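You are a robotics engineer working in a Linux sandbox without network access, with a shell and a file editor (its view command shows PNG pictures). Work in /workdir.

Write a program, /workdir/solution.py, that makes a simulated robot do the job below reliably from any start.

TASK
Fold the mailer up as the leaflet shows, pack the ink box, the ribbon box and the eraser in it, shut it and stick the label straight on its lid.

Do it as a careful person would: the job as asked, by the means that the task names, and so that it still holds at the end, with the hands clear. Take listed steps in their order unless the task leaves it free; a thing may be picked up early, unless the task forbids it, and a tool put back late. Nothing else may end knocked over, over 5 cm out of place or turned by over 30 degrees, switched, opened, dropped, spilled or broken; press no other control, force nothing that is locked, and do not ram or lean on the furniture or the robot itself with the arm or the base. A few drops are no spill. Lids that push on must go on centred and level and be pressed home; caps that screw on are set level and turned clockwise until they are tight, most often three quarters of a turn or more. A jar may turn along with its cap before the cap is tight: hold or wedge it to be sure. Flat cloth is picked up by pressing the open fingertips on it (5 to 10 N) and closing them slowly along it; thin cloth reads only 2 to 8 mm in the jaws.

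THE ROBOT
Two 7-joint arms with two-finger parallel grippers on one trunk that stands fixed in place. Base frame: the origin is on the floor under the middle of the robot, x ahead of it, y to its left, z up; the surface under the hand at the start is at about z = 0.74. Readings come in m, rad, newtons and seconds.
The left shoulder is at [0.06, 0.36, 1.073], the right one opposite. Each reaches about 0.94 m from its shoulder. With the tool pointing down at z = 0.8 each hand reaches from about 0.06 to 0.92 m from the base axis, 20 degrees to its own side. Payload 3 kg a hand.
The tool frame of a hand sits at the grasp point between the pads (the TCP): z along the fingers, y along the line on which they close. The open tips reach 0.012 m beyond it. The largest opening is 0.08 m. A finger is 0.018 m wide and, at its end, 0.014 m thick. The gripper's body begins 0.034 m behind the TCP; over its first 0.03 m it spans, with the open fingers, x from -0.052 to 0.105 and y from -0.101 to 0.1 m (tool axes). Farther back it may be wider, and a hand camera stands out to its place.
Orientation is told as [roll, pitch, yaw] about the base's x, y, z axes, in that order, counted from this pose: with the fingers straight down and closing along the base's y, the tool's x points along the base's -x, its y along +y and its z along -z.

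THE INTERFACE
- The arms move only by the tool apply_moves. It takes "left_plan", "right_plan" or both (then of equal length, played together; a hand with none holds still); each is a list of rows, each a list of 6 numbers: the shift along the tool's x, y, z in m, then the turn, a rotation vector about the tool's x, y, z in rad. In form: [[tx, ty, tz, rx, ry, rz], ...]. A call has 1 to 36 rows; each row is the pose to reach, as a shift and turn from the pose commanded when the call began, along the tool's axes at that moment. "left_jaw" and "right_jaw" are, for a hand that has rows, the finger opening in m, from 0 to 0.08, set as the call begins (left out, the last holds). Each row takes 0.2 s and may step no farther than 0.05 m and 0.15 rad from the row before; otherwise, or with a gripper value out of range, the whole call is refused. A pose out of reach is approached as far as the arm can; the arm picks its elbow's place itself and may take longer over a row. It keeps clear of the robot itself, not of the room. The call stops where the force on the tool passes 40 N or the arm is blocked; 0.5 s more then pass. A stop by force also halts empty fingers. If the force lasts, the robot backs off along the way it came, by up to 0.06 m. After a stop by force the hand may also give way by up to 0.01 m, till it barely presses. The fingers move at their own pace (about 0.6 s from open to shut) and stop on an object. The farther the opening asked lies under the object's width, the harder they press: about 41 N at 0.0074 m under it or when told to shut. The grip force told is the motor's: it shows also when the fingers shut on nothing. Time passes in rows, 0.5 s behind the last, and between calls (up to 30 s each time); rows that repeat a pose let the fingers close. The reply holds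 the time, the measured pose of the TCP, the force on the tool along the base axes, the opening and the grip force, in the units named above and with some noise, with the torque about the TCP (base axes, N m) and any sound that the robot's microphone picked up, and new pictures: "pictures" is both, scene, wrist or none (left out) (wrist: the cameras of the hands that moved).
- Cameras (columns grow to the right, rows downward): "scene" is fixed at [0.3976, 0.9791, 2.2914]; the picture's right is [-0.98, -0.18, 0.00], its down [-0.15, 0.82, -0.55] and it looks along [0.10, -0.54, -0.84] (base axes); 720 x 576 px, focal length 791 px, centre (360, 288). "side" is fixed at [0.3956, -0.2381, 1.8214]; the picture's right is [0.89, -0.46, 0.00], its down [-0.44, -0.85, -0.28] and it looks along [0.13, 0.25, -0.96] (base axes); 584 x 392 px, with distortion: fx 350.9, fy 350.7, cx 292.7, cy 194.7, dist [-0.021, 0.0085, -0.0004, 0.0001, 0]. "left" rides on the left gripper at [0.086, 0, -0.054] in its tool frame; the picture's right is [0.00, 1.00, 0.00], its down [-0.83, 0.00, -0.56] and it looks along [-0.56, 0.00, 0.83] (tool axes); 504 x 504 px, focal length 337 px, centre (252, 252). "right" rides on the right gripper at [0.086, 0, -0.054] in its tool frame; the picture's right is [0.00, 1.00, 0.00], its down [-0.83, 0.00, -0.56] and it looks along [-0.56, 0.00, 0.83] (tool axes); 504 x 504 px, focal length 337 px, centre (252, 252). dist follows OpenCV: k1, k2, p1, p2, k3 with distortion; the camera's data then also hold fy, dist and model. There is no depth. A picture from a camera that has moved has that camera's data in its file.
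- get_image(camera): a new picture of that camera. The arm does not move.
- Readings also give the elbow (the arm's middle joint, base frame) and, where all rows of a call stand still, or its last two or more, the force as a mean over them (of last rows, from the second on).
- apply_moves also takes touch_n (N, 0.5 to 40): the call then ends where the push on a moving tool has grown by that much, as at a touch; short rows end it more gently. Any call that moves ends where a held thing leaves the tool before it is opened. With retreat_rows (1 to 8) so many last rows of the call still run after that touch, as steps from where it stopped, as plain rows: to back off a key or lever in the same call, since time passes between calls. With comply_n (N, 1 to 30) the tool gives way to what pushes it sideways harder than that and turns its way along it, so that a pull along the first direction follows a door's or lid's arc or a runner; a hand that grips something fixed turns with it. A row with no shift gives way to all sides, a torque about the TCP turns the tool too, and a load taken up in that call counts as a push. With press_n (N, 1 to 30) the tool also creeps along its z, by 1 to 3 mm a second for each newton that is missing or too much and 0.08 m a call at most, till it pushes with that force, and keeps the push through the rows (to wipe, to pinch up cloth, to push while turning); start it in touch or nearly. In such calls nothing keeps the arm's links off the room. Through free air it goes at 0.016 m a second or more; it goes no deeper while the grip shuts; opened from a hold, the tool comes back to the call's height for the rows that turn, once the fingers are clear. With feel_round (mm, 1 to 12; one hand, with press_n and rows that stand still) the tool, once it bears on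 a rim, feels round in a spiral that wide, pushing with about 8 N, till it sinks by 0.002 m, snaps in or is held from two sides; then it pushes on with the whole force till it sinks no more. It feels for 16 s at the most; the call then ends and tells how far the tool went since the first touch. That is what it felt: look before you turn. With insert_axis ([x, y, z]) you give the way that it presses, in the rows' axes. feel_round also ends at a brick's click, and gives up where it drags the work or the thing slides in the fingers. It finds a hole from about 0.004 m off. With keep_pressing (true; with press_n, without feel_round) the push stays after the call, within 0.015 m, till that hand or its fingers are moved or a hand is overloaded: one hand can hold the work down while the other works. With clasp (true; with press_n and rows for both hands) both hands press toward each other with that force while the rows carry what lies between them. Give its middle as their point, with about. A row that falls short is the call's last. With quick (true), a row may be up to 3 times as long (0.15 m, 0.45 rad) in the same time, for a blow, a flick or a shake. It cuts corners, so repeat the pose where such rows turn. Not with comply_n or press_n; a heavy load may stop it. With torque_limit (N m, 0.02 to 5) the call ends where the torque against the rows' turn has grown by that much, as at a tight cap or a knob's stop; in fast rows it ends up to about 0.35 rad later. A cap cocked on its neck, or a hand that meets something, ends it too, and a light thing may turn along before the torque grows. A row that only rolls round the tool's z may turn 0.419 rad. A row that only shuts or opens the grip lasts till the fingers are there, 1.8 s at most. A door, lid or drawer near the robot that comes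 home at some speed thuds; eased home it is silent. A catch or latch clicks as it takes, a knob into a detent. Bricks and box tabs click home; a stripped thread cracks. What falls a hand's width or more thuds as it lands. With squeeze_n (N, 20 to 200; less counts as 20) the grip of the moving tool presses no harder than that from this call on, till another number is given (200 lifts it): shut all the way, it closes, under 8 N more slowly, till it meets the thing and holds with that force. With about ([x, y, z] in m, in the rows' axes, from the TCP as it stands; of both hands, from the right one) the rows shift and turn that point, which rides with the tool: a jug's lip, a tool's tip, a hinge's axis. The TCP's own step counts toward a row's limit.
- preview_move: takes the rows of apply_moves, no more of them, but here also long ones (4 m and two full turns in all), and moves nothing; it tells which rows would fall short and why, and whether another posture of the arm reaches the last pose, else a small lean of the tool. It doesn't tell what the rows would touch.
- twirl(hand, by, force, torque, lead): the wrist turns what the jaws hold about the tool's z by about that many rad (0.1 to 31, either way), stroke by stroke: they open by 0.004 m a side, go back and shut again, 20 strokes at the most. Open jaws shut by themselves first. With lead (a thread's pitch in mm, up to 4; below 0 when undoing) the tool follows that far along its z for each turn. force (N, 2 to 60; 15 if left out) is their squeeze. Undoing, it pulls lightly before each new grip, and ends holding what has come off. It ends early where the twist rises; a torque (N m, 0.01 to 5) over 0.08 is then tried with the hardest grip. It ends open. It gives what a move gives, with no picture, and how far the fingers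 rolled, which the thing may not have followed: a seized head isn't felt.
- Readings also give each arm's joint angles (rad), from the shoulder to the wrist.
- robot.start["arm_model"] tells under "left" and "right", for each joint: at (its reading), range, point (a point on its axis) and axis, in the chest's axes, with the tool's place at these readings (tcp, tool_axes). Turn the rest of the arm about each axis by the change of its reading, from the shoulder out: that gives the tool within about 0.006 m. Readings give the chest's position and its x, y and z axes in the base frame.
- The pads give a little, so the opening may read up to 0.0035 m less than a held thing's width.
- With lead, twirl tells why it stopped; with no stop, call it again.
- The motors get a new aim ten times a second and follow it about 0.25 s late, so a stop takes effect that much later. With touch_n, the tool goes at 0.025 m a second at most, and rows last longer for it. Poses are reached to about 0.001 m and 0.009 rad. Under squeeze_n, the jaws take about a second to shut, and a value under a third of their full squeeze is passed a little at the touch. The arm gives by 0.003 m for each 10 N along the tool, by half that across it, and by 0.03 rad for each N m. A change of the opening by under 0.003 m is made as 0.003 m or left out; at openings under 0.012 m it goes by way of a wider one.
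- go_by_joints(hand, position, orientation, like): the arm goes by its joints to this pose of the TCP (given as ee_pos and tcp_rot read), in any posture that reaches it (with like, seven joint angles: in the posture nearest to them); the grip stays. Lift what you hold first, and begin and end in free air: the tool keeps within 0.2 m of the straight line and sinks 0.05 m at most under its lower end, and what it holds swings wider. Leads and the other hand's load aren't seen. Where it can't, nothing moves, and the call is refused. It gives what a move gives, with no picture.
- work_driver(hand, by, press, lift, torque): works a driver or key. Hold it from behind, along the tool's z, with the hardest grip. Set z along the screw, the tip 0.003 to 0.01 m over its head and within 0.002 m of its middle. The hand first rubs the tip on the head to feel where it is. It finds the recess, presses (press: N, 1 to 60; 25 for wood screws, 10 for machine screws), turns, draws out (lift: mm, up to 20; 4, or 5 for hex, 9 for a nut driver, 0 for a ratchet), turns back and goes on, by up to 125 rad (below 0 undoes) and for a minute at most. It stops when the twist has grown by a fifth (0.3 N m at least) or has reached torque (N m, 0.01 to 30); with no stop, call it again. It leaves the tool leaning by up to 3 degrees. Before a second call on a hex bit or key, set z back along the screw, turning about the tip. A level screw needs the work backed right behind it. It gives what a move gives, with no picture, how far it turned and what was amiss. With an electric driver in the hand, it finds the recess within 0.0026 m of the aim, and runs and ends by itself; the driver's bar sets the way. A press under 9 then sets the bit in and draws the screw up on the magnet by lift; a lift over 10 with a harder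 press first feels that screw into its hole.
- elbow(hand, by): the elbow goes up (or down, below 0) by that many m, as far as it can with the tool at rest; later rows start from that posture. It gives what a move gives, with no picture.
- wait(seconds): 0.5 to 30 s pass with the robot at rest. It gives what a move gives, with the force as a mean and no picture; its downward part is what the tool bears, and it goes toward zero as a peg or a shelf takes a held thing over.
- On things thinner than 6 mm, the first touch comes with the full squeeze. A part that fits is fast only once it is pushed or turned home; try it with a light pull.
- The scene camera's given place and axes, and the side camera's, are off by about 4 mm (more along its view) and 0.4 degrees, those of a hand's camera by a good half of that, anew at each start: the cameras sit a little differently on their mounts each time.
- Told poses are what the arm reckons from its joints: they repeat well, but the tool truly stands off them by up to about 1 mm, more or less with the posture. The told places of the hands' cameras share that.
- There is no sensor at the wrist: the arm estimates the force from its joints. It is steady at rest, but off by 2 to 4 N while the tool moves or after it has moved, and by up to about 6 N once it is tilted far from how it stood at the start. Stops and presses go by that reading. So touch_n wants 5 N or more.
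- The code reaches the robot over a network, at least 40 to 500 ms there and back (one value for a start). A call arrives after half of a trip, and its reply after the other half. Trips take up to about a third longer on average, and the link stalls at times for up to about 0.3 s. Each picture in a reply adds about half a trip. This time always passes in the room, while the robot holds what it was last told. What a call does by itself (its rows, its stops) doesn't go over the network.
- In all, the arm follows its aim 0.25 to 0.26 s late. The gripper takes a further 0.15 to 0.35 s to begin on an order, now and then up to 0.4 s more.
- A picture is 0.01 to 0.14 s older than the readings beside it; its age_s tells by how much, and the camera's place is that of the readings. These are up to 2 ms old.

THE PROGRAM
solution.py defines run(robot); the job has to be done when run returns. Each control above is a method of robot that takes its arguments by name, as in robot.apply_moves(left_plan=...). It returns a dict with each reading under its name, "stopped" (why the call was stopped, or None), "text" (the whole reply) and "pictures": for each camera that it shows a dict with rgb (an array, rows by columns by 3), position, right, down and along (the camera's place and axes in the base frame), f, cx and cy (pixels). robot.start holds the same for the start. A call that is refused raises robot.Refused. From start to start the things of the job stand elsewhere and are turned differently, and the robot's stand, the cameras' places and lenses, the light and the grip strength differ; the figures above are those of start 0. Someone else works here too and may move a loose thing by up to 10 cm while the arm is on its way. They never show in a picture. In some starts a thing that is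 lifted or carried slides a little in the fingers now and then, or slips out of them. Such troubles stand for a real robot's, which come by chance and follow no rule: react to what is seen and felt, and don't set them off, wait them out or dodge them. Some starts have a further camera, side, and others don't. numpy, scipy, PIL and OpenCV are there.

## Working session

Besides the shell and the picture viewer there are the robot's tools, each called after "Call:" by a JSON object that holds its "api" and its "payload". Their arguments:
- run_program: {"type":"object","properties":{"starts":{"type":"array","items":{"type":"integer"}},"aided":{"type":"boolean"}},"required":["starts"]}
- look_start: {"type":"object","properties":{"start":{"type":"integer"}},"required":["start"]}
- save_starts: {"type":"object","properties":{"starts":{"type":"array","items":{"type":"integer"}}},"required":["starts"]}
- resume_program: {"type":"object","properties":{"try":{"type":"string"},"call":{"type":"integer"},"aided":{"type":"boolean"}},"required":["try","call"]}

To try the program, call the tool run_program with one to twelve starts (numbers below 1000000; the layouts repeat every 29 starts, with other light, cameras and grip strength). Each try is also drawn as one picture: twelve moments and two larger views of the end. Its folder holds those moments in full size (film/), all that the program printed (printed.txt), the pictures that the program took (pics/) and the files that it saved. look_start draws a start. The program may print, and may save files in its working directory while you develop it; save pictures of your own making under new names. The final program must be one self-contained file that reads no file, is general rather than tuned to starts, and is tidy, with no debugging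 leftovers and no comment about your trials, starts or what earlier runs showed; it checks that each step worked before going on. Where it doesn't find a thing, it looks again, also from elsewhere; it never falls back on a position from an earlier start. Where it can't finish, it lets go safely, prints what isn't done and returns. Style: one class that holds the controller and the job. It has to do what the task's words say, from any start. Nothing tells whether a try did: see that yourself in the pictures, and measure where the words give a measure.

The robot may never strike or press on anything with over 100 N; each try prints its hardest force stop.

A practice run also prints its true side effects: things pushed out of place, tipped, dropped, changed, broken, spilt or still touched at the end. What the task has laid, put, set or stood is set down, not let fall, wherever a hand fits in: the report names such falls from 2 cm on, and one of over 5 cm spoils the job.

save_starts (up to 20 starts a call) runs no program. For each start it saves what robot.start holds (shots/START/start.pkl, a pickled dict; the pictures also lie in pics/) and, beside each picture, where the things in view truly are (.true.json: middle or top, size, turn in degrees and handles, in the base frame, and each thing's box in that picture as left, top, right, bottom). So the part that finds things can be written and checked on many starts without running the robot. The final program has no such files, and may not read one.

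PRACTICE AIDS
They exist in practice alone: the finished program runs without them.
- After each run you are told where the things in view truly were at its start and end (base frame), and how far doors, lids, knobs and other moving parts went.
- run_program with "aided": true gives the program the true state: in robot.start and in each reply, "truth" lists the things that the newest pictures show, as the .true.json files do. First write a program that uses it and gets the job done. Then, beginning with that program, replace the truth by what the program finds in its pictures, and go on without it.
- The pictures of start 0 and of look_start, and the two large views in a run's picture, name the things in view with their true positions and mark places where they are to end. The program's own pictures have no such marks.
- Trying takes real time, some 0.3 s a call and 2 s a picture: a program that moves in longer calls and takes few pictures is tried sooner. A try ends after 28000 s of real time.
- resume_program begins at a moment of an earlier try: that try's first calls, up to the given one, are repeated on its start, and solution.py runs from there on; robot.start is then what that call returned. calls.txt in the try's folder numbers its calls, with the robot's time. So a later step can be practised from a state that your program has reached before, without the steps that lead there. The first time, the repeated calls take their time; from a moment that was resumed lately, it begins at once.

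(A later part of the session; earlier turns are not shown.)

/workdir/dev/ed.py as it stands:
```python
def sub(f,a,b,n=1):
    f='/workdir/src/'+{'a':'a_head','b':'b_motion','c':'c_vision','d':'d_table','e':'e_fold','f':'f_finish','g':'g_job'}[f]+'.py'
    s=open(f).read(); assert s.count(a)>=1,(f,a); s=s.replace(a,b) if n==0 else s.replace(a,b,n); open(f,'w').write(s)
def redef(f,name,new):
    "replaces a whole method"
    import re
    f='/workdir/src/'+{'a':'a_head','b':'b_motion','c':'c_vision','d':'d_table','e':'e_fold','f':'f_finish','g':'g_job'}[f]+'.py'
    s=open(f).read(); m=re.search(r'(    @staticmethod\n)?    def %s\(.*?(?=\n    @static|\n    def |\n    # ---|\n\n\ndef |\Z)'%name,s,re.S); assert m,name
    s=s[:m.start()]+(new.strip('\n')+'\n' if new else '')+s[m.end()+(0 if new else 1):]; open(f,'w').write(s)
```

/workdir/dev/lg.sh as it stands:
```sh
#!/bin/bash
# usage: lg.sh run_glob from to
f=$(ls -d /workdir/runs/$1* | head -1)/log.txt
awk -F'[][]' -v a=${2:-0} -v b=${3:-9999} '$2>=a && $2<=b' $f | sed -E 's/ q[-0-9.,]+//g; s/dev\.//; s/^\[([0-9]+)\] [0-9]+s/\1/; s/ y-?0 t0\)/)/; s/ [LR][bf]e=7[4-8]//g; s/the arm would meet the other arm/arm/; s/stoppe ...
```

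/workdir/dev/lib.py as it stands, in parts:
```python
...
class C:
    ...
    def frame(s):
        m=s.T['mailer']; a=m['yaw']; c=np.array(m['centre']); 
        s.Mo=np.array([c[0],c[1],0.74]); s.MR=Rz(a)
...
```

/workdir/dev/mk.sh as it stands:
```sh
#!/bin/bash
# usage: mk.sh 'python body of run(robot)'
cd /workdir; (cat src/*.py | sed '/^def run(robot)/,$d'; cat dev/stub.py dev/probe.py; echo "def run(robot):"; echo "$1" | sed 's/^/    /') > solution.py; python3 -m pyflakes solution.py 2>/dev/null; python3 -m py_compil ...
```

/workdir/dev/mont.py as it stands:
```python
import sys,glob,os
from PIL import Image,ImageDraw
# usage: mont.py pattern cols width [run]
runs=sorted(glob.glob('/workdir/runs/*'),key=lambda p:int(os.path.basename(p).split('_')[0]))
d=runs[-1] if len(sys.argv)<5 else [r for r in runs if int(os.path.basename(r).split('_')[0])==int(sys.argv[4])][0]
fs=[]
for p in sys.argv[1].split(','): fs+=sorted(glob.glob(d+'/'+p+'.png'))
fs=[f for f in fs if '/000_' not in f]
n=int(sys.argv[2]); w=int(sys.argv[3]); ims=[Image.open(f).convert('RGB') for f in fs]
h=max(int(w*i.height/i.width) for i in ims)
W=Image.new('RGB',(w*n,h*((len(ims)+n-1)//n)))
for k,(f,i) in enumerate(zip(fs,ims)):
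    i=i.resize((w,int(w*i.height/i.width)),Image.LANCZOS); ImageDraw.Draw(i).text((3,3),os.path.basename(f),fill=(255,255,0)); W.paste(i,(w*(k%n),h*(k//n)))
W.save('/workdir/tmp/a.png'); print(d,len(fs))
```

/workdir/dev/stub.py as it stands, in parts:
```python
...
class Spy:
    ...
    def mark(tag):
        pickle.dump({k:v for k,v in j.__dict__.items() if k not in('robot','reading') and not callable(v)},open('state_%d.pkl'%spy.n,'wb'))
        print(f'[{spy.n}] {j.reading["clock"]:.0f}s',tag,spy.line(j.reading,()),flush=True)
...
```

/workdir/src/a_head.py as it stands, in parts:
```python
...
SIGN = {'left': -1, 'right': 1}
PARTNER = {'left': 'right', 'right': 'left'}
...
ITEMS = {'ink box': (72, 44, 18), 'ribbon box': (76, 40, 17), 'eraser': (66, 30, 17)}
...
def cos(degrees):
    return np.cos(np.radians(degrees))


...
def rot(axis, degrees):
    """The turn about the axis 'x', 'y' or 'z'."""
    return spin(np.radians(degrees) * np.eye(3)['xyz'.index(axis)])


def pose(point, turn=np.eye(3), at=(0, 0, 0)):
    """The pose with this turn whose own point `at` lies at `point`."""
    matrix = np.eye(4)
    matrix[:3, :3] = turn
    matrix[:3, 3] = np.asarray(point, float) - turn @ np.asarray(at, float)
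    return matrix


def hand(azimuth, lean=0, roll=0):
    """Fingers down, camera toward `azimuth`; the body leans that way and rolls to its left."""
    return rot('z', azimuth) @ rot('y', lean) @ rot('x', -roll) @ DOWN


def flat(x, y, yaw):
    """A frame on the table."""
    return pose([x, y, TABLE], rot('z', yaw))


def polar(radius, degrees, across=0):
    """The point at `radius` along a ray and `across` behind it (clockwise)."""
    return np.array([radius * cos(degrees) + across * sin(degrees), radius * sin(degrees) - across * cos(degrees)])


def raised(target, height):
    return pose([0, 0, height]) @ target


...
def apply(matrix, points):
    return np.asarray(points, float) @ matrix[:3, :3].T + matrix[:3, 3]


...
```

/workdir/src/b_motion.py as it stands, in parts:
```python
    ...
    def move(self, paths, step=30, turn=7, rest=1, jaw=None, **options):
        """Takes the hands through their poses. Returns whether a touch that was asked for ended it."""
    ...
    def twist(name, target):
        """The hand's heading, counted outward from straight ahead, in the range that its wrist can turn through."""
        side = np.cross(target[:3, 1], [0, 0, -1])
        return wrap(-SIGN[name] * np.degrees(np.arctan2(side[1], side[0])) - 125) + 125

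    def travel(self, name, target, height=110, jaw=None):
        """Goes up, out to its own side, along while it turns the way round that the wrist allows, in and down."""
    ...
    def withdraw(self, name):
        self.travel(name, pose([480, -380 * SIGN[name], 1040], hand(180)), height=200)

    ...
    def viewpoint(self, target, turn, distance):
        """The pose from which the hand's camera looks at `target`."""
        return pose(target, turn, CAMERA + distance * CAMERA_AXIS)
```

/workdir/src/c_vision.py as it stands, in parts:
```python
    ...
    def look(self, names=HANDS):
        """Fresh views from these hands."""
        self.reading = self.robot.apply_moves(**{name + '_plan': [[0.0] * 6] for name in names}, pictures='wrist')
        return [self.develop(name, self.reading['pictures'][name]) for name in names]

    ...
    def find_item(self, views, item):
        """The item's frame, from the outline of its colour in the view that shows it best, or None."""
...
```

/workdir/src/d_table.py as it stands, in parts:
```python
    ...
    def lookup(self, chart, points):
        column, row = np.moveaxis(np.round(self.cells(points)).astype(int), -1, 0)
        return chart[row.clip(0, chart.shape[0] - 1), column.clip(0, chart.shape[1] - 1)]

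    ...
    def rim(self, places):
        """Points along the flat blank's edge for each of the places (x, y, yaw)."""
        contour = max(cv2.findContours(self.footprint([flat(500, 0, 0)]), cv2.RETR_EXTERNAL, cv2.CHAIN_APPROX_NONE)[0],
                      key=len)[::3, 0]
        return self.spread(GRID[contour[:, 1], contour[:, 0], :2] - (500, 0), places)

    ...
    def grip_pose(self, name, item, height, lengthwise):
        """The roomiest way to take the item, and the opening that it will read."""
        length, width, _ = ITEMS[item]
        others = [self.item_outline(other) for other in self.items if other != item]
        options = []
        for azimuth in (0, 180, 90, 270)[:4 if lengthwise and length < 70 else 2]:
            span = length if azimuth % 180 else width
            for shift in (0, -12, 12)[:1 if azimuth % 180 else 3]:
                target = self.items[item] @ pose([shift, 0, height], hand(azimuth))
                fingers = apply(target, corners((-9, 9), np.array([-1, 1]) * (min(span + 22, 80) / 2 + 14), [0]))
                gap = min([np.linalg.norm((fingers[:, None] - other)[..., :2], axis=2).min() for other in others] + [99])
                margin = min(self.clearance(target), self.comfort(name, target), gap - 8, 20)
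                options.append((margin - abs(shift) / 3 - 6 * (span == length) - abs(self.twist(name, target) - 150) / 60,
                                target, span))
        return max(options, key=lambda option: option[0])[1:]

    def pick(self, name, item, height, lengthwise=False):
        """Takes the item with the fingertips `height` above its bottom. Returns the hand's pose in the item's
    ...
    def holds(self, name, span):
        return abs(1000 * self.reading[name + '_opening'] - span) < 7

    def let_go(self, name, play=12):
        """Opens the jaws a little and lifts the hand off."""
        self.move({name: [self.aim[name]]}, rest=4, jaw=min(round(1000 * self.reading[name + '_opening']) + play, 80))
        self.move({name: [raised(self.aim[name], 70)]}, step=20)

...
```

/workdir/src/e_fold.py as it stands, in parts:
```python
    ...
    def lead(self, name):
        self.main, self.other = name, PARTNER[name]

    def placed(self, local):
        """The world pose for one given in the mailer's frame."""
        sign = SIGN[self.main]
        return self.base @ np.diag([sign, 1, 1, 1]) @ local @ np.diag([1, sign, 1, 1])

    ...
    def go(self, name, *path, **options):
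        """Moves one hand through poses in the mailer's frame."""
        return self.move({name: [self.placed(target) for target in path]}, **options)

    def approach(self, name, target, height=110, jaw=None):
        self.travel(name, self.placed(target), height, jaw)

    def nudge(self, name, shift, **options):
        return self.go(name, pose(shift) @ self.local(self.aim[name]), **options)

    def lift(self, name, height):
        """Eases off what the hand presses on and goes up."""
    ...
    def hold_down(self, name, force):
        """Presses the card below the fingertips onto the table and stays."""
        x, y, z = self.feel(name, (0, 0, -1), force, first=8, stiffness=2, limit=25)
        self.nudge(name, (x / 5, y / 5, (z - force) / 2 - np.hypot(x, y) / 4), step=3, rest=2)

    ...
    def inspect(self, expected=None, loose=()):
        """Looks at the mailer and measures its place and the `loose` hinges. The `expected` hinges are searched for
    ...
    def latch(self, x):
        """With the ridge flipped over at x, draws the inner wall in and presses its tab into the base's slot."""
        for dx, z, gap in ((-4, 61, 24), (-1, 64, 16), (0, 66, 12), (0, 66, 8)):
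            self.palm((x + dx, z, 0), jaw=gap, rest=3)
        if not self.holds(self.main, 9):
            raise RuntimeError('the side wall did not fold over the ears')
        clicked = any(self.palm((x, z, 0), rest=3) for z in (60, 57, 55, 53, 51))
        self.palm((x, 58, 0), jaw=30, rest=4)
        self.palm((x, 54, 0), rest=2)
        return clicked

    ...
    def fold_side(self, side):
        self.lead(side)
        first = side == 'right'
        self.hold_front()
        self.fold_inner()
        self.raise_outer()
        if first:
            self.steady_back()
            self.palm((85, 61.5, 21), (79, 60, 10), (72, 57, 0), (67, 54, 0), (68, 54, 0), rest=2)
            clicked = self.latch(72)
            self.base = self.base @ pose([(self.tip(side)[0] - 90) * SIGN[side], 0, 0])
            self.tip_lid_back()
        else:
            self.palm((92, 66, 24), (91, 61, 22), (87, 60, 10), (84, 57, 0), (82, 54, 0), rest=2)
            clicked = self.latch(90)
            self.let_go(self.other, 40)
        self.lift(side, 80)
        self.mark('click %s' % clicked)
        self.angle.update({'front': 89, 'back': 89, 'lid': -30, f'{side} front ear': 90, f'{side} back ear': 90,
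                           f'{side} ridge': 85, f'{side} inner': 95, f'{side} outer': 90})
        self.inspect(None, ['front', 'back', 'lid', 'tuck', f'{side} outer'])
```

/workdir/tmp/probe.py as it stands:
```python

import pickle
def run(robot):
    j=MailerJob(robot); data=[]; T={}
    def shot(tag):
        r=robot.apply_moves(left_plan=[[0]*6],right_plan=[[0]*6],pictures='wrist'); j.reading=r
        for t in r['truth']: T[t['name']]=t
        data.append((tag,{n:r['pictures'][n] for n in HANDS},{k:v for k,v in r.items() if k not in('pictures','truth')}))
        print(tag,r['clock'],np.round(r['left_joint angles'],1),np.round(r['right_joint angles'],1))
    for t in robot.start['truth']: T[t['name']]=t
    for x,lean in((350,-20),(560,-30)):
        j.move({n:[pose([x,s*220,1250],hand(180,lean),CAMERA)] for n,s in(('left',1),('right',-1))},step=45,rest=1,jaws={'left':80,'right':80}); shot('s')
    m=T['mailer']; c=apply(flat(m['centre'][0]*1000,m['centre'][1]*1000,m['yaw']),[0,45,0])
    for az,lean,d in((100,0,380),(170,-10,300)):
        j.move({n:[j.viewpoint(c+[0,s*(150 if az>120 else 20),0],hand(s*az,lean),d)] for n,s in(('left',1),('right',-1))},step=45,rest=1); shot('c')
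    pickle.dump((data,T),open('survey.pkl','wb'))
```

```bash
cd /workdir; dev/lg.sh 088 304 467 150 | grep -v -E ' (watch|inspect)\.' | awk '{print}' | sed -E 's/ M\([^)]*\)//' | cut -c1-135
```

```text
305 approach.travel R(214.9,-21.6,189.8) F(0,0,-0) o4.3 lid=18 tuck=1
307 approach.travel R(215.3,-21.4,109.9) F(-0,-0,-0) o4.3 lid=18 tuck=1
309 approach.travel L(-66.3,-54.0,189.7) F(0,-1,0) o69.8 front=83 tuck=1
311 approach.travel L(-65.9,-53.6,110.2) F(0,-1,1) o69.8 front=83
313 fold_side.hold_front L(-66.0,-53.8,23.3) F(0,-2,1) o69.8 back=60 front=83
314 fold_side.hold_front L(-66.1,-51.0,23.3) F(1,-2,0) o2.7 back=59 front=90
315 hold_front.nudge L(-66.0,-50.6,23.0) F(-1,-5,13) o2.7 back=59 front=90
317 fold_side.fold_inner R(233.5,-21.0,30.0) F(1,1,-0) o4.3 back=59 front=90
319 fold_inner.bite R(211.6,-21.2,3.8) F(-0,-0,6) o4.3 front=90
321 fold_inner.bite R(229.9,-20.6,1.4) F(0,0,-0) o4.3 back=59 front=90
322 fold_inner.bite R(228.3,-20.6,1.6) F(1,-0,-0) o4.3 front=90
323 feel.nudge R(227.1,-20.8,1.7) F(5,0,0) o3.5 front=90
324 feel.nudge R(226.6,-20.6,1.7) F(7,-0,1) o3.1 front=90
325 feel.nudge R(226.3,-20.5,1.8) F(7,-0,1) o2.7 front=90
327 fold_side.fold_inner R(219.5,-20.9,33.2) F(2,1,1) o3.9 front=90 Ri=21 Ro=2 Rr=7
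329 fold_side.fold_inner R(231.7,-20.7,3.0) F(0,1,-0) o4.3 back=59 front=90 Ri=13 Rr=2
331 fold_side.fold_inner R(187.8,-21.3,44.6) F(3,3,1) o3.9 front=90 Ri=56 Ro=2 Rr=16
333 fold_side.fold_inner R(121.3,1.0,15.4) F(2,2,1) o4.3 front=89 Rfe=80 Ri=154 Rr=14
335 fold_side.fold_inner R(181.9,0.7,79.8) F(1,1,-1) o4.3 front=89 Ri=81 Ro=1 Rr=4
337 fold_side.raise_outer R(160.2,-14.4,22.3) F(-1,0,-0) o40.2 front=90 Ri=81 Ro=1 Rr=4
338 fold_side.raise_outer R(156.0,-14.3,21.8) F(-2,0,-1) o2.7 front=89 Ri=83 Ro=2 Rr=5
340 fold_side.raise_outer R(103.8,-14.4,83.0) F(3,-2,-1) o2.7 front=89 Lo=1 Rbe=80 Rfe=88 Ri=28 Ro=75 Rr=1
341 fold_side.raise_outer R(102.8,-14.6,80.8) F(2,-1,-0) o19.9 front=89 Lo=1 Rfe=85 Ri=74 Ro=49 Rr=4
343 fold_side.raise_outer R(116.9,-14.3,46.1) F(1,-0,1) o79.6 front=89 Lo=1 Rfe=83 Ri=75 Ro=33 Rr=4
345 fold_side.raise_outer R(62.4,-14.3,73.0) F(4,-0,-1) o80.0 front=89 Lo=1 Rbe=90 Rfe=90 Ri=75 Ro=90 Rr=4
347 fold_side.raise_outer R(75.3,-14.1,64.7) F(3,0,0) o49.9 front=89 Lo=1 Rbe=89 Rfe=89 Ri=75 Ro=89 Rr=4
349 fold_side.raise_outer R(72.7,-14.7,30.5) F(4,2,1) o46.8 front=89 Lo=1 Rbe=87 Rfe=89 Ri=120 Ro=86 Rr=7
351 steady_back.palm R(72.5,-16.8,26.0) F(1,2,15) o46.0 front=89 Lo=1 Rbe=89 Rfe=89 Ri=123 Ro=89 Rr=8
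352 fold_side.steady_back L(-66.0,-50.9,23.8) F(0,-2,-0) o29.6 front=89 Lo=1 Rbe=89 Rfe=89 Ri=123 Ro=89 Rr=8
354 fold_side.steady_back L(-119.7,-55.0,89.8) F(2,-2,1) o29.6 back=59 front=89 Lo=1 Rbe=89 Rfe=89 Ri=123 Ro=89 Rr=8
356 fold_side.steady_back L(-84.5,115.2,47.0) F(3,-1,-3) o80.0 back=59 front=89 lid=17 Rbe=89 Rfe=89 Ri=123 Ro=89 Rr=8
358 fold_side.steady_back L(-85.5,62.1,46.7) F(2,2,-4) o80.0 back=88 front=89 Rbe=89 Rfe=89 Ri=123 Ro=89 Rr=8
360 fold_side.palm R(67.9,-16.8,15.6) F(6,-1,22) o45.6 back=85 front=89 lid=12 Rbe=91 Rfe=90 Ri=72 Ro=90 Rr=89
361 latch.palm R(68.1,-19.3,16.1) F(3,0,6) o25.0 back=85 front=89 lid=11 Rbe=89 Rfe=89 Ri=72 Ro=89 Rr=90
362 latch.palm R(70.8,-19.5,17.9) F(-1,-1,0) o17.5 back=86 front=89 lid=11 Rbe=89 Rfe=89 Ri=93 Ro=89 Rr=77
363 latch.palm R(72.1,-19.3,19.0) F(-0,-0,-2) o9.4 back=85 front=89 lid=12 Rbe=90 Rfe=90 Ri=111 Ro=90 Rr=69 STOP row 3 (right hand):
364 latch.palm R(72.2,-19.6,19.0) F(0,0,-2) o12.1 back=82 front=89 lid=15 Rbe=90 Rfe=90 Ri=109 Ro=90 Rr=68
365 latch.palm R(72.2,-19.7,18.9) F(0,0,-1) o9.7 back=82 front=89 lid=15 Rbe=90 Rfe=90 Ri=111 Ro=90 Rr=69
366 <genexpr>.palm R(71.7,-19.0,17.2) F(2,-3,8) o9.7 back=82 front=89 lid=15 Rbe=89 Rfe=90 Ri=102 Ro=90 Rr=79
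367 <genexpr>.palm R(71.1,-18.7,17.1) F(3,-2,14) o9.7 back=85 front=89 lid=11 Rbe=90 Rfe=90 Ri=100 Ro=90 Rr=81 | heard: click
368 latch.palm R(70.5,-18.6,16.7) F(-1,-0,9) o29.6 back=86 front=89 lid=11 Rbe=90 Rfe=90 Ri=96 Ro=90 Rr=84
369 latch.palm R(69.9,-18.2,15.7) F(-1,-3,17) o29.6 back=86 front=89 lid=10 Rbe=90 Rfe=90 Ri=91 Ro=90 Rr=89
371 fold_side.tip_lid_back L(-116.0,-15.5,189.5) F(-0,-2,-0) o0.0 back=87 front=89 Rbe=90 Rfe=90 Ri=91 Ro=90 Rr=90
373 fold_side.tip_lid_back L(-59.6,-15.4,190.0) F(1,-2,2) o0.0 back=87 front=89 Rbe=90 Rfe=90 Ri=91 Ro=90 Rr=90
375 fold_side.tip_lid_back L(-60.8,164.6,116.4) F(0,-2,2) o0.0 back=84 front=89 lid=-58 Rbe=90 Rfe=90 Ri=91 Ro=90 Rr=90 tuck=-3
377 fold_side.tip_lid_back L(-159.8,-0.7,189.6) F(0,-1,2) o0.0 back=88 front=89 lid=-28 Rbe=90 Rfe=90 Ri=91 Ro=90 Rr=90
379 fold_side.lift R(89.8,-17.3,18.4) F(-0,1,-2) o29.6 back=88 front=89 lid=-28 Rbe=89 Rfe=89 Ri=91 Ro=90 Rr=88
381 lift.settle R(89.7,-17.6,95.3) F(-0,1,-1) o29.6 back=88 front=89 lid=-28 Rbe=89 Rfe=89 Ri=91 Ro=90 Rr=88
388 travel.straighten R(144.5,40.0,246.3) F(0,1,-2) o80.0 lid=-28 Rbe=89 Rfe=89 Ri=91 Ro=90 Rr=88 tuck=-2
392 approach.travel L(-214.8,-22.5,189.2) F(1,-0,1) o3.5 lid=-28 Rr=88 tuck=-2
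393 travel.straighten L(-214.7,-21.6,189.7) F(1,-1,1) o3.5 lid=-28 Rr=88 tuck=-2
395 approach.travel L(-214.9,-22.9,110.0) F(0,-1,0) o3.5 lid=-28 Rr=88 tuck=-2
397 approach.travel R(66.2,-45.9,189.9) F(1,0,0) o69.8 lid=-28 Rfe=89 Rr=88
399 approach.travel R(65.3,-45.2,110.1) F(-0,2,1) o69.8 front=89 lid=-28 Rbe=89 Rfe=89 Ri=91 Ro=90 Rr=88
401 fold_side.hold_front R(64.9,-45.1,23.6) F(0,1,-0) o69.8 back=88 front=89 Rbe=89 Rfe=89 Ri=91 Ro=90 Rr=88
402 fold_side.hold_front R(65.5,-50.7,23.9) F(0,2,-0) o2.7 back=88 front=90 Rbe=89 Rfe=89 Ri=91 Ro=90 Rr=88
403 hold_front.nudge R(65.0,-50.6,23.8) F(4,-1,14) o2.7 back=88 front=90 Rbe=89 Rfe=89 Ri=91 Ro=90 Rr=88
405 fold_side.fold_inner L(-233.5,-23.4,30.4) F(-0,-1,1) o3.5 back=88 front=90 Rbe=89 Rfe=89 Ri=91 Ro=90 Rr=88
407 fold_inner.bite L(-212.2,-23.6,3.1) F(-1,1,2) o3.1 front=90 Rbe=89 Rfe=89 Ri=91 Ro=90 Rr=88
409 fold_inner.bite L(-230.1,-23.1,2.1) F(0,-1,0) o3.5 back=88 front=90 Rbe=89 Rfe=89 Ri=91 Ro=90 Rr=88
410 fold_inner.bite L(-230.4,-23.4,1.1) F(0,-1,0) o3.5 back=88 front=90 Rbe=89 Rfe=89 Ri=91 Ro=90 Rr=88
411 feel.nudge L(-228.2,-23.6,0.6) F(-3,-1,2) o2.3 back=88 front=90 Rbe=89 Rfe=89 Ri=91 Ro=90 Rr=88
412 feel.nudge L(-227.7,-23.7,0.7) F(-5,0,1) o2.0 back=88 front=90 Rbe=89 Rfe=89 Ri=91 Ro=90 Rr=88
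413 feel.nudge L(-226.7,-23.2,0.9) F(-7,0,0) o1.6 back=88 front=90 Rbe=89 Rfe=89 Ri=91 Ro=90 Rr=88
415 fold_side.fold_inner L(-220.3,-23.3,32.0) F(-0,-1,0) o3.1 back=88 front=90 Li=23 Lo=2 Lr=6 Rbe=89 Rfe=89 Ri=91 Ro=90 Rr=88
417 fold_side.fold_inner L(-231.9,-23.4,3.4) F(1,-1,1) o3.5 back=88 front=90 Li=15 Rbe=89 Rfe=89 Ri=91 Ro=90 Rr=88
419 fold_side.fold_inner L(-188.8,-23.1,42.8) F(-2,-0,1) o2.7 front=90 Li=61 Lr=13 Rbe=89 Rfe=89 Ri=91 Ro=90 Rr=88
421 fold_side.fold_inner L(-121.5,-1.7,15.3) F(-2,-0,2) o2.7 front=90 Lbe=80 Lfe=81 Li=155 Lr=14 Rfe=89 Ri=91 Ro=90 Rr=88
423 fold_side.fold_inner L(-182.1,-1.9,79.9) F(1,-1,-0) o3.5 front=90 Li=81 Lo=1 Lr=1 Rbe=89 Rfe=89 Ri=91 Ro=90 Rr=88
425 fold_side.raise_outer L(-160.3,-16.1,22.1) F(2,-0,-1) o40.6 front=90 Li=81 Lo=1 Lr=1 Rfe=89 Ri=91 Ro=90 Rr=88
426 fold_side.raise_outer L(-157.4,-16.8,21.9) F(2,-1,-1) o2.7 front=90 Li=87 Lo=1 Lr=2 Rfe=89 Ri=91 Ro=90 Rr=88
428 fold_side.raise_outer L(-103.9,-16.3,82.8) F(0,-1,-2) o2.7 front=89 Lbe=88 Lfe=88 Li=29 Lo=77 Lr=-2 Rfe=89 Ri=91 Ro=90 Rr=88
429 fold_side.raise_outer L(-103.9,-16.5,79.9) F(-0,-1,1) o19.9 front=90 Lbe=84 Lfe=86 Li=74 Lo=52 Lr=1 Rfe=89 Ri=91 Ro=90 Rr=88
431 fold_side.raise_outer L(-117.6,-16.4,46.0) F(1,-1,0) o79.6 front=90 Lbe=81 Lfe=84 Li=77 Lo=35 Lr=1 Rfe=89 Ri=91 Ro=90 Rr=88
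433 fold_side.raise_outer L(-63.4,-16.2,72.9) F(-1,-2,0) o80.0 front=90 Lbe=90 Lfe=90 Li=76 Lo=90 Lr=2 Rfe=89 Ri=91 Ro=90 Rr=88
435 fold_side.raise_outer L(-74.6,-16.3,65.0) F(-1,-2,0) o50.3 front=90 Lbe=90 Lfe=90 Li=76 Lo=90 Lr=2 Rfe=89 Ri=91 Ro=90 Rr=88
437 fold_side.raise_outer L(-73.9,-16.1,30.8) F(-3,-1,2) o46.4 front=90 Lbe=89 Lfe=89 Li=120 Lo=90 Lr=5 Rfe=89 Ri=91 Ro=90 Rr=88
439 fold_side.palm L(-83.7,-19.4,15.7) F(-0,1,15) o46.0 front=90 Lbe=90 Lfe=90 Li=76 Lo=90 Lr=87 Rfe=89 Ri=91 Ro=90 Rr=88
440 fold_side.palm L(-83.2,-19.1,15.5) F(-3,-2,20) o46.0 front=90 Lbe=90 Lfe=90 Li=76 Lo=90 Lr=87 Rfe=89 Ri=91 Ro=90 Rr=88
441 latch.palm L(-85.4,-20.3,16.1) F(3,2,5) o24.2 front=90 Lbe=89 Lfe=89 Li=79 Lo=89 Lr=86 Rfe=89 Ri=91 Ro=90 Rr=88
442 latch.palm L(-88.9,-21.4,17.5) F(4,-1,1) o16.4 front=90 Lbe=89 Lfe=89 Li=100 Lo=89 Lr=72 Rfe=89 Ri=91 Ro=90 Rr=88 STOP row 5 (left 
443 latch.palm L(-88.3,-19.7,17.5) F(0,-1,3) o16.0 front=90 Lbe=89 Lfe=89 Li=101 Lo=89 Lr=72 Rfe=89 Ri=91 Ro=90 Rr=88
444 latch.palm L(-89.7,-19.9,18.9) F(2,0,0) o12.5 front=90 Lbe=90 Lfe=90 Li=107 Lo=90 Lr=69 Rfe=89 Ri=91 Ro=90 Rr=88
445 latch.palm L(-90.2,-19.8,18.8) F(0,0,1) o9.4 front=90 Lbe=90 Lfe=90 Li=111 Lo=90 Lr=69 Rfe=89 Ri=91 Ro=90 Rr=88
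446 <genexpr>.palm L(-89.8,-19.2,18.6) F(-4,-3,16) o9.4 front=90 Lbe=90 Lfe=90 Li=111 Lo=90 Lr=69 Rfe=89 Ri=91 Ro=90 Rr=88
447 <genexpr>.palm L(-90.0,-18.7,17.2) F(-4,-4,20) o9.4 front=90 Lbe=90 Lfe=90 Li=108 Lo=90 Lr=72 Rfe=89 Ri=91 Ro=90 Rr=88
448 <genexpr>.palm L(-89.9,-18.4,16.6) F(-4,-5,22) o9.4 front=90 Lbe=90 Lfe=90 Li=103 Lo=90 Lr=77 Rfe=89 Ri=91 Ro=90 Rr=88
449 <genexpr>.palm L(-90.0,-17.9,15.0) F(-4,-6,24) o9.7 front=90 Lbe=89 Lfe=90 Li=90 Lo=90 Lr=90 Rfe=89 Ri=91 Ro=90 Rr=88 | heard: clic
450 latch.palm L(-88.5,-18.4,15.1) F(0,-1,9) o29.6 front=90 Lbe=90 Lfe=90 Li=90 Lo=90 Lr=90 Rfe=89 Ri=91 Ro=90 Rr=88
451 latch.palm L(-88.4,-18.0,14.8) F(-1,-4,19) o29.6 front=90 Lbe=90 Lfe=90 Li=90 Lo=90 Lr=90 Rfe=89 Ri=91 Ro=90 Rr=88
452 fold_side.let_go R(65.0,-50.1,22.7) F(1,2,-2) o42.5 front=90 Lbe=90 Lfe=90 Li=90 Lo=90 Lr=90 Rfe=89 Ri=91 Ro=90 Rr=88
454 fold_side.let_go R(65.0,-50.1,92.8) F(2,2,-0) o42.5 front=90 Lbe=90 Lfe=90 Li=90 Lo=90 Lr=90 Rfe=89 Ri=91 Ro=90 Rr=88
456 fold_side.lift L(-88.1,-18.0,17.7) F(1,-2,-0) o29.6 front=90 Lbe=89 Lfe=89 Li=90 Lo=90 Lr=89 Rfe=89 Ri=91 Ro=90 Rr=88
458 lift.settle L(-87.8,-17.9,94.5) F(-0,-0,-1) o29.6 Lbe=89 Lfe=89 Li=90 Lo=90 Lr=89 Rfe=89 Ri=91 Ro=90 Rr=88
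461 travel.straighten L(-213.5,40.4,246.4) F(0,-1,-0) o80.0 back=89 front=90 Lr=89 lid=-28 Rbe=89 Rfe=89 Ri=91 Ro=90 Rr=88
```

```bash
cd /workdir/dev
cat > ../src/f_finish.py <<'E'
    # ---------------------------------------------------------------- packing and shutting

    def carry(self, name, target):
        """Takes a held item, low over the table where that is free, to the hand's side of the mailer and over its rim."""
        here, sign = self.aim[name], SIGN[name]
        x, y, z = apply(np.linalg.inv(self.base), here[:3, 3])
        beside = self.base @ pose([250 * sign, 0, z], hand(-90))
        path = [here, pose(apply(self.base, (sign * max(sign * x, 250), y, z)), here[:3, :3]), pose(beside[:3, 3], here[:3, :3])]
        way = np.linspace([step[:3, 3] for step in path[:-1]], [step[:3, 3] for step in path[1:]], 12)
        path.append(pose(beside[:3, 3], hand(-sign * (self.twist(name, here) + self.twist(name, beside)) / 2)))
        height = 26 if self.lookup(self.room, way[2:]).min() > 60 else 85
        self.move({name: [raised(step, height) for step in (*path, beside)]}, step=25, rest=0)
        self.move({name: [self.base @ pose([150 * sign, 0, z + 75], hand(-90)), target]}, step=25, rest=2)

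    def peer(self, name):
        """Looks into the tray. Returns where the items in it lie, in the mailer's frame."""
        self.travel(name, self.base @ self.viewpoint((0, 10, 0), hand(-90, -20), 310), height=200, jaw=80)
        views = self.look([name])
        found = {item: self.find_item(views, item) for item in ITEMS}
        self.items.update({item: place for item, place in found.items() if place is not None})
        places = {item: (np.linalg.inv(self.base) @ place)[:2, 3] for item, place in found.items() if place is not None}
        return {item: place for item, place in places.items() if (abs(place) < (80, 45)).all()}

    def pack(self, item):
        """Lays the item on the tray's floor: the boxes at its ends, the eraser between them."""
        self.lead('right')
        name = 'left' if self.items[item][1, 3] > self.base[1, 3] else 'right'
        x, roll, height = {'ink box': (-41, 12, 15), 'ribbon box': (43, -12, 15), 'eraser': (2, 0, 22)}[item]
        self.withdraw(PARTNER[name])
        grip = self.pick(name, item, 7)
        if grip is None:
            raise RuntimeError(f'the {item} was not caught')

        def over(share, rise):
            return pose([share * x, 3, height + rise], hand(-90, 0, roll), (np.linalg.inv(grip)[0, 3], 0, 0))

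        self.carry(name, self.placed(over(0.7, 72)))
        if not self.holds(name, ITEMS[item][1]):
            raise RuntimeError(f'the {item} has slipped out')
        self.go(name, over(0.7, 30), step=15, rest=0)
        self.go(name, over(0.8, 12), over(1, 4), over(1, 0), step=4, touch_n=7)
        self.let_go(name, 8)
        self.mark('packed %s' % self.peer(name))

    @staticmethod
    def on_lid(x, inside, along, turn, at=(0, 0, 0)):
        """A pose by the upright lid: `inside` in front of it and `along` above its hinge."""
        return pose([x, 53.3 - inside, 58.3 + along], turn, at)

    def pinch_wing(self, side, behind):
        """Sweeps a wing forward from `behind` the upright lid and pinches it flat against the lid."""
        self.lead(side)

        def back(x, inside):
            return self.on_lid(x, inside, 52, hand(25, 60), (-9, 36, 0))

        def astride(x, inside, azimuth):
            return self.on_lid(x, inside, 52, hand(azimuth, 60), (-9, 0, 0))

        self.approach(side, pose([200, 80, 230], hand(0, 30)), height=230, jaw=44)
        self.go(side, raised(back(118, -behind), 100), back(110, -behind))
        self.go(side, back(108, -3), step=15, rest=0)
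        self.go(side, *[back(*polar(np.interp(angle, [0, 60], [28, 37]), angle, 1.5) + (82, 0)) for angle in range(10, 81, 10)],
                step=10, rest=0)
        self.go(side, self.on_lid(74, 23, 52, hand(25, 60), (-9, 22, 0)), step=5)
        self.go(side, astride(66, 11, 12), jaw=26, step=5, rest=2)
        self.go(side, astride(58, 11, 0), step=5)
        self.go(side, astride(58, 1, 0), jaw=0, rest=4)

    def release_wing(self, side):
        self.lead(side)
        self.nudge(side, (0, 0, 0), jaw=30, rest=4)
        self.go(side, *[self.on_lid(x, 1, along, hand(0, 60), (-9, 0, 0)) for x, along in ((70, 52), (125, 85), (150, 130))], step=15)

    def fold_tuck(self):
        """Sweeps the tuck flap forward and squeezes it toward the lid, not quite flat."""
        def back(inside, along, x=15):
            return self.on_lid(x, inside, along, hand(0), (0, 34, 0))

        def astride(inside, along):
            return self.on_lid(15, inside, along, hand(0))

        self.go(self.main, pose([170, -40, 200], hand(0)), pose([170, 110, 200], hand(0)), back(-15, 138, 75), back(-15, 138), jaw=40)
        self.go(self.main, *[back(*polar(39, angle, 1.5)[::-1] + (0, 99.7)) for angle in range(0, 91, 10)], step=10, rest=0)
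        self.go(self.main, astride(6, 90), step=5)
        self.go(self.main, astride(12.5, 88), jaw=28, step=5, rest=2)
        self.go(self.main, astride(12.5, 76), step=5)
        self.go(self.main, astride(6, 74), jaw=15, rest=4)
        self.nudge(self.main, (0, 0, 0), jaw=40, rest=3)
        self.go(self.main, astride(10, 120), astride(10, 165))

    def fold_lid_flaps(self):
        """Creases both wings and the tuck flap. The right palm is the lid's stop until the left hand holds the lid."""
        self.lead('right')
        self.withdraw('left')
        self.approach('right', pose([66, -51.5, 110], hand(0, 8)), height=200, jaw=50)
        self.go('right', pose([66, -51.5, 28], hand(0, 8)))
        self.nudge('right', (0, 0, 0), jaw=0, rest=4)
        self.nudge('right', (0, 0, -4), step=2, rest=2)
        self.pinch_wing('left', 65)
        self.lead('right')
        self.go('right', pose([66, -51.5, 28], hand(0, 8)), jaw=30, rest=4)
        self.go('right', pose([66, -62, 80], hand(0, 8)), pose([120, -70, 110], hand(0, 8)))
        self.fold_tuck()
        self.pinch_wing('right', 15)
        self.release_wing('right')
        self.release_wing('left')
        self.angle['lid'] = -15
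        self.inspect({'left wing': 95, 'right wing': 95, 'tuck': 86}, ['lid'])

    def shut(self):
        """The right hand holds the tray down by its rim. The left jaws straddle lid and tuck flap, bend the flap
        inward, bring it in behind the front wall and press the lid home."""
        self.lead('right')

        def lid(angle, along, gap, clear=0):
            y, z = polar(along, 90 + angle, 1.5 + clear) + (53.3, 58.3)
            return pose([-15, y, z], rot('x', np.interp(angle, [54, 67], [0, 12]) * (along < 60)) @ hand(180, 8), (0, gap / 2, 0))

        def along(angle):
            return max(50, 100 - 28 / cos(angle))

        start = min(self.angle['lid'], 45)
        self.approach('right', pose([90, -22, 68], hand(0, 40), (-4, 0, 0)), height=150, jaw=30)
        self.hold_down('right', 15)
        y, z = polar(100, 90 + start) + (53.3, 58.3)
        behind = 18 + 24 * np.tan(np.radians(max(start, 0)))
        self.approach('left', pose([-15, y + behind, z + 50], hand(180, 8), (0, 40, 0)), height=220, jaw=80)
        self.go('left', pose([-15, y + behind, z - 18], hand(180, 8), (0, 40, 0)), step=15)
        self.go('left', *[lid(angle, along(angle), 80) for angle in np.linspace(max(start, 0), 50, 8)], step=12)
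        self.go('left', lid(50, along(50), 51), step=6)
        self.go('left', lid(50, along(50), 51), jaw=51, rest=4)
        self.go('left', lid(56, 50, 51), step=4)
        self.go('left', lid(61, 50, 51), step=4)
        self.go('left', lid(67, 50, 51), step=4)
        self.go('left', lid(69, 62, 51), lid(72, 80, 51), lid(86, 82, 51), step=5)
        self.go('left', lid(90, 82, 51), step=2, rest=2)
        self.go('left', lid(92.5, 82, 51), step=2, rest=2)
        self.lift('left', 60)
        self.lift('right', 60)
        self.angle.update({'left wing': 90, 'right wing': 90, 'tuck': 90})
        self.inspect({'lid': 90})

E
python3 - <<'E'
from ed import *
sub('d','''            for shift in (0, -12, 12)[:1 if azimuth % 180 else 3]:
                target = self.items[item] @ pose([shift, 0, height], hand(azimuth))''','''            for shift in (0, 12)[:1 if azimuth % 180 else 2]:
                target = self.items[item] @ pose([0, 0, height], hand(azimuth), (-shift, 0, 0))''')
sub('d',"margin - abs(shift) / 3","margin - shift / 3")
sub('e',"(60, 57, 55, 53, 51))","(60, 57, 55, 53, 51, 49.5))")
sub('e',"['front', 'back', 'lid', 'tuck', f'{side} outer'])","['lid', 'tuck', f'{side} outer'])")
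E
./mk.sh 'dev(robot,["angle.update(front=89,back=89)","pack(\"ink box\")","pack(\"ribbon box\")","pack(\"eraser\")","inspect(None,[\"lid\",\"tuck\"])","fold_lid_flaps()","shut()"],check=True,resume=("088_start16",467))'
```

```text
(no output)
```

Call:
{"api": "resume_program", "payload": {"try": "088_start16", "call": 467, "aided": true}}

```text
start 16: the program ran to its end; ended at 769 s after 41 calls; force stops 0; side effects: none; picture: runs/089_start16/film.png
truly, at the start (base frame, m): mailer middle [0.454, -0.014, 0.741], turned -85.0 degrees; ink box middle [0.584, 0.256, 0.749], turned -146.0 degrees; mailer inside top [0.458, -0.014, 0.743], turned -85.0 degrees; ribbon box middle [0.611, 0.391, 0.748], turned 67.0 degrees; eraser middle [0.57, -0.343, 0.748], turned -16.0 degrees; label middle [0.652, -0.262, 0.799], turned -79.0 degrees; label feeder middle [0.689, -0.254, 0.775], turned -79.0 degrees; mailer right lid wing middle [0.621, -0.103, 0.741], turned to 0.0 degrees (shut 90.0, open 0.0); mailer right back ear middle [0.542, -0.12, 0.741], turned to 0.0 degrees (shut 90.0, open 0.0); mailer right inner wall middle [0.469, -0.198, 0.741], turned to -0.0 degrees (shut 90.0, open 0.0); mailer left lid wing middle [0.604, 0.101, 0.741], turned to 0.0 degrees (shut 90.0, open 0.0); mailer right wall top middle [0.467, -0.168, 0.741], turned to -0.0 degrees (shut 90.0, open 0.0); leaflet middle [0.882, -0.057, 0.873], turned -95.0 degrees; mailer left back ear middle [0.523, 0.104, 0.741], turned to 0.0 degrees (shut 90.0, open 0.0); mailer right outer wall middle [0.464, -0.136, 0.741], turned to -0.0 degrees (shut 90.0, open 0.0); mailer left inner wall middle [0.439, 0.17, 0.741], turned to -0.0 degrees (shut 90.0, open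 0.0)
truly, at the end (base frame, m): mailer middle [0.48, 0.084, 0.741], turned -89.0 degrees; ink box middle [0.482, 0.126, 0.752], turned -179.0 degrees; mailer inside top [0.484, 0.084, 0.743], turned -89.0 degrees; ribbon box middle [0.483, 0.041, 0.751], turned 179.0 degrees; eraser middle [0.57, -0.343, 0.748], turned -16.0 degrees; label middle [0.652, -0.262, 0.799], turned -79.0 degrees; mailer left inner wall middle [0.479, 0.17, 0.771], turned to 90.6 degrees (shut 90.0, open 0.0); mailer back wall middle [0.532, 0.084, 0.77], turned to 89.3 degrees (shut 90.0, open 0.0); mailer left wall top middle [0.479, 0.174, 0.799], turned to 88.7 degrees (shut 90.0, open 0.0); mailer left outer wall middle [0.479, 0.177, 0.77], turned to 89.5 degrees (shut 90.0, open 0.0); mailer left front ear middle [0.45, 0.173, 0.769], turned to 89.4 degrees (shut 90.0, open 0.0); mailer front wall middle [0.429, 0.083, 0.77], turned to 89.8 degrees (shut 90.0, open 0.0); mailer lid middle [0.556, 0.085, 0.843], turned to -27.1 degrees (shut 90.0, open 0.0); mailer left lid wing middle [0.554, 0.188, 0.843], turned to 0.0 degrees (shut 90.0, open 0.0); mailer right inner wall middle [0.482, -0.003, 0.771], turned to 91.4 degrees (shut 90.0, open 0.0); mailer right wall top middle [0.482, -0.007, 0.799], turned to 87.9 degrees (shut 90.0, open 0.0)
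truly, parts that move: mailer right lid wing turns from 90 (shut) to 0 (open) degrees: 0 at the start, -0.4 to 0 on the way, -0.4 at the end; mailer right back ear turns from 90 (shut) to 0 (open) degrees: 0 at the start, 0 to 91.1 on the way, 89.4 at the end; mailer right inner wall turns from 90 (shut) to 0 (open) degrees: -0 at the start, -0 to 154.5 on the way, 91.4 at the end; mailer left lid wing turns from 90 (shut) to 0 (open) degrees: 0 at the start, 0 to 0 on the way, 0 at the end; mailer right wall top turns from 90 (shut) to 0 (open) degrees: -0 at the start, -0.4 to 90.3 on the way, 87.9 at the end; mailer left back ear turns from 90 (shut) to 0 (open) degrees: 0 at the start, 0 to 90.1 on the way, 89.4 at the end; mailer right outer wall turns from 90 (shut) to 0 (open) degrees: -0 at the start, -0 to 90.5 on the way, 89.5 at the end; mailer left inner wall turns from 90 (shut) to 0 (open) degrees: -0 at the start, -0 to 154.6 on the way, 90.6 at the end
[467] 692s angle.update(front=89,back=89)  M(0,-3,1 y-0 t0) Lbe=89 Li=90 Lo=90 Lr=89 lid=-28 Rbe=89 Rr=88 tuck=-1
[484] 726s packed {'ink box': array([-40.92228113,   3.50674939]), 'eraser': array([-26.26516419,   3.85336365])}  M(1,-1,1 y1 t0) back=89 front=90 Li=90 Lr=89 lid=-27 Ri=91 Rr=88 tuck=-1
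[484] 726s pack("ink box")  M(1,-1,1 y1 t0) back=89 front=90 Li=90 Lr=89 lid=-27 Ri=91 Rr=88 tuck=-1
[502] 762s packed {'ink box': array([-39.39653256,   5.82992622]), 'ribbon box': array([43.74579512,  4.60177842]), 'eraser': array([-25.69085992,   4.78603498])}  M(1,-0,1 y1 t0) back=89 front=90 Li=90 Lr=89 lid=-27 Ri=91 Rr=88 tuck=-1
[502] 762s pack("ribbon box")  M(1,-0,1 y1 t0) back=89 front=90 Li=90 Lr=89 lid=-27 Ri=91 Rr=88 tuck=-1
FAILED pack("eraser") the eraser was not caught
[508] 769s fail  M(-5,-1,1 y1 t0) back=89 front=90 Lbe=89 Lfe=89 Li=91 Lo=90 Lr=89 lid=-27 Ri=91 STOP stopped in row 3 (left hand): the force on the tool changed by as much as was asked; the commanded pose now li
```

```bash
cd /workdir; python3 dev/mont.py 'pics/*left' 3 440; dev/lg.sh 089 468 508 120 | sed -E 's/ (back|front|[LR](be|fe|i|o|r)|tuck)=-?[0-9]+//g'; cat dev/vt.py
```

```text
/workdir/runs/089_start16 6
468 withdraw.travel R(459.5,0.5,301.7) F(0,2,-0) o79.6 M(0,-3,1) lid=-2
469 withdraw.travel R(460.0,1.1,301.4) F(0,2,-0) o79.6 M(0,-3,1) lid=-2
470 pick.travel L(-209.4,189.0,109.4) F(0,-1,-0) o80.0 M(0,-3,1) lid=-28
471 pick.travel L(-209.1,189.3,91.5) F(1,-0,2) o80.0 M(0,-3,1) lid=-28 
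472 pick.look L(-209.1,189.3,91.6) F(1,-0,2) o80.0 M(0,-3,1) lid=-28 tu
473 pick.settle L(-211.0,188.9,31.1) F(-0,-1,-1) o65.9 M(0,-3,1) lid=-2
474 pack.pick L(-209.3,190.2,7.0) F(-1,0,1) o65.9 M(0,-3,1) lid=-28 tuc
475 pack.pick L(-209.4,189.8,7.1) F(-0,-0,1) o43.3 M(0,-3,1) lid=-28 tu
476 pack.carry L(-250.4,0.1,32.5) F(1,-1,-1) o43.3 M(0,-3,1) lid=-28 tu
477 pack.carry L(-28.6,2.5,86.7) F(1,-0,-0) o43.3 M(0,-3,1) lid=-28 Rr=
478 pack L(-29.7,2.4,44.6) F(1,-0,-2) o43.3 M(0,-3,1) lid=-28
479 pack L(-41.7,2.4,15.3) F(2,-0,1) o43.3 M(0,-2,2 y-0 t1) lid=-28 Ri=
480 pack.let_go L(-41.6,2.5,14.4) F(1,-1,0) o51.5 M(0,-1,2 y-0 t1) lid=
481 pack.let_go L(-41.6,2.0,84.7) F(0,-1,-1) o51.5 M(1,-1,1 y1 t0) lid=
482 peer.travel L(-0.2,-7.5,209.6) F(1,-1,-3) o80.0 M(1,-1,1 y1 t0) lid=-27 tuc
483 peer.travel L(-0.4,-7.5,209.3) F(1,-1,-2) o80.0 M(1,-1,1 y1 t0) lid=-27 tuc
484 peer.look L(-0.3,-7.5,209.3) F(1,-1,-2) o80.0 M(1,-1,1 y1 t0) lid=-27 tuck=
485 withdraw.travel R(459.8,0.9,301.6) F(0,0,-0) o79.6 M(1,-1,1 y1 t0) lid=-27 
486 pick.travel L(-310.3,130.6,109.8) F(-1,-2,1) o80.0 M(1,-1,1 y1 t0) 
487 pick.travel L(-310.2,130.5,91.9) F(0,0,1) o80.0 M(1,-1,1 y1 t0) lid
488 pick.look L(-310.4,130.6,92.0) F(0,0,1) o80.0 M(1,-1,1 y1 t0) lid=-
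489 pick.settle L(-310.8,131.6,32.6) F(0,-2,0) o62.0 M(1,-1,1 y1 t0) li
490 pack.pick L(-311.0,130.6,6.1) F(0,-2,2) o62.0 M(1,-1,1 y1 t0) lid=-
491 pack.pick L(-311.1,130.6,6.1) F(-0,-1,2) o38.6 M(1,-1,1 y1 t0) lid=
492 pack.carry L(-250.2,-0.1,32.1) F(-0,-1,-1) o38.6 M(1,-1,1 y1 t0) li
493 pack.carry L(-249.9,-0.0,32.5) F(-0,-1,-0) o38.6 M(1,-1,1 y1 t0) li
494 pack.carry L(30.1,3.4,85.6) F(1,-1,0) o38.6 M(1,-1,1 y1 t0) lid=-27
495 pack L(30.5,3.7,44.0) F(1,-1,0) o38.6 M(1,-1,1 y1 t0) lid=-27
496 pack L(43.0,3.3,14.0) F(-0,-1,1) o38.6 M(1,-0,1 y1 t0) lid=-27
497 pack.let_go L(43.0,3.4,14.0) F(-0,-1,1) o46.8 M(1,-0,1 y1 t0) lid=-27 Ro=
498 pack.let_go L(42.8,3.5,84.0) F(-2,-1,1) o46.8 M(1,-0,1 y1 t0) lid=-27 Ro=
499 peer.travel L(-0.1,-6.8,208.7) F(1,-2,-1) o80.0 M(1,-0,1 y1 t0) lid=-27 tuc
500 travel.straighten L(-0.4,-6.6,210.1) F(2,-0,-2) o80.0 M(1,-0,1 y1 t0) lid=-27 Rr=
501 peer.travel L(0.5,-7.9,209.6) F(2,-1,-2) o80.0 M(1,-0,1 y1 t0) lid=-27 tuck
502 peer.look L(0.4,-7.8,209.6) F(2,-1,-2) o80.0 M(1,-0,1 y1 t0) lid=-27 tuck=-
503 withdraw.travel R(459.7,0.9,301.6) F(-0,0,-1) o79.6 M(1,-0,1 y1 t0) lid=-27
504 pick.travel L(-24.3,4.2,110.3) F(1,-1,1) o80.0 M(1,-0,1 y1 t0) lid=
505 pick.travel L(-24.6,3.9,91.8) F(-1,-2,-0) o80.0 M(1,-0,1 y1 t0) lid
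506 pick.look L(-24.7,3.9,91.8) F(-0,-2,-0) o80.0 M(1,-0,1 y1 t0) lid=-
507 pick.settle L(-38.1,5.6,31.6) F(1,-1,1) o51.9 M(0,-0,1 y1 t0) lid=-
508 pack.pick L(-39.0,5.7,27.8) F(1,-1,1) o51.9 M(-5,-1,1 y1 t0) lid=-2
import pickle,cv2,numpy as np,glob,sys,time
src=''.join(open(f).read() for f in sorted(glob.glob('/workdir/src/*.py')))
exec(src)
class Fake: pass
def mk(reading):
    r=Fake(); r.start=reading; return MailerJob(r)
def yaw(M): return np.degrees(np.arctan2(M[1,0],M[0,0]))
def survey(f):
    data,T=pickle.load(open(f,'rb')); j=mk(data[0][2]); V=[]
    for tag,P,rd in data:
        j.reading=rd
        for n in HANDS: v=j.develop(n,P[n]); v['card']=j.cardness(v); v['rgb']=P[n]['rgb']; V.append(v)
    return j,V,T
def draw(j,v,k=2):
    im=cv2.resize(v['rgb'],None,fx=k,fy=k,interpolation=cv2.INTER_CUBIC); im[cv2.resize(v['clear'],None,fx=k,fy=k)==0]//=2
    F=j.panel_frames(j.base,j.angle)
    for c in [j.panel_corners(F,n,1.5) for n in F]: cv2.polylines(im,[np.int32(((j.project(v,c)+.5)*k-.5)*16)],True,(255,0,0),1,cv2.LINE_AA,4)
    return im

def chartpic(j,V,route=None,k=1):
    im=np.zeros((*GRID.shape[:2],3),'u1')
    for v in V[::-1]:
        px=j.project(v,GRID); m=j.sample(v['clear'],px)>0; im[m]=j.sample(v['rgb'],px)[m]
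    im[j.room<0]=im[j.room<0]//2+np.uint8([100,0,0]); im[int((j.edge-100)/5)]=(0,255,0)
    if route is not None:
        sw=j.swept(route); im[(sw>0)&(sw<8)]=(255,255,0); f=j.footprint([flat(*route[-1])]); im[f>cv2.erode(f,np.ones((3,3),'u1'))]=(0,255,255)
    for it in j.items:
        for c,r in np.int32(np.round(j.cells(j.item_outline(it)))): im[r,c]=0
    return cv2.resize(np.ascontiguousarray(im[::-1,::-1]),None,fx=k,fy=k,interpolation=cv2.INTER_NEAREST)
```

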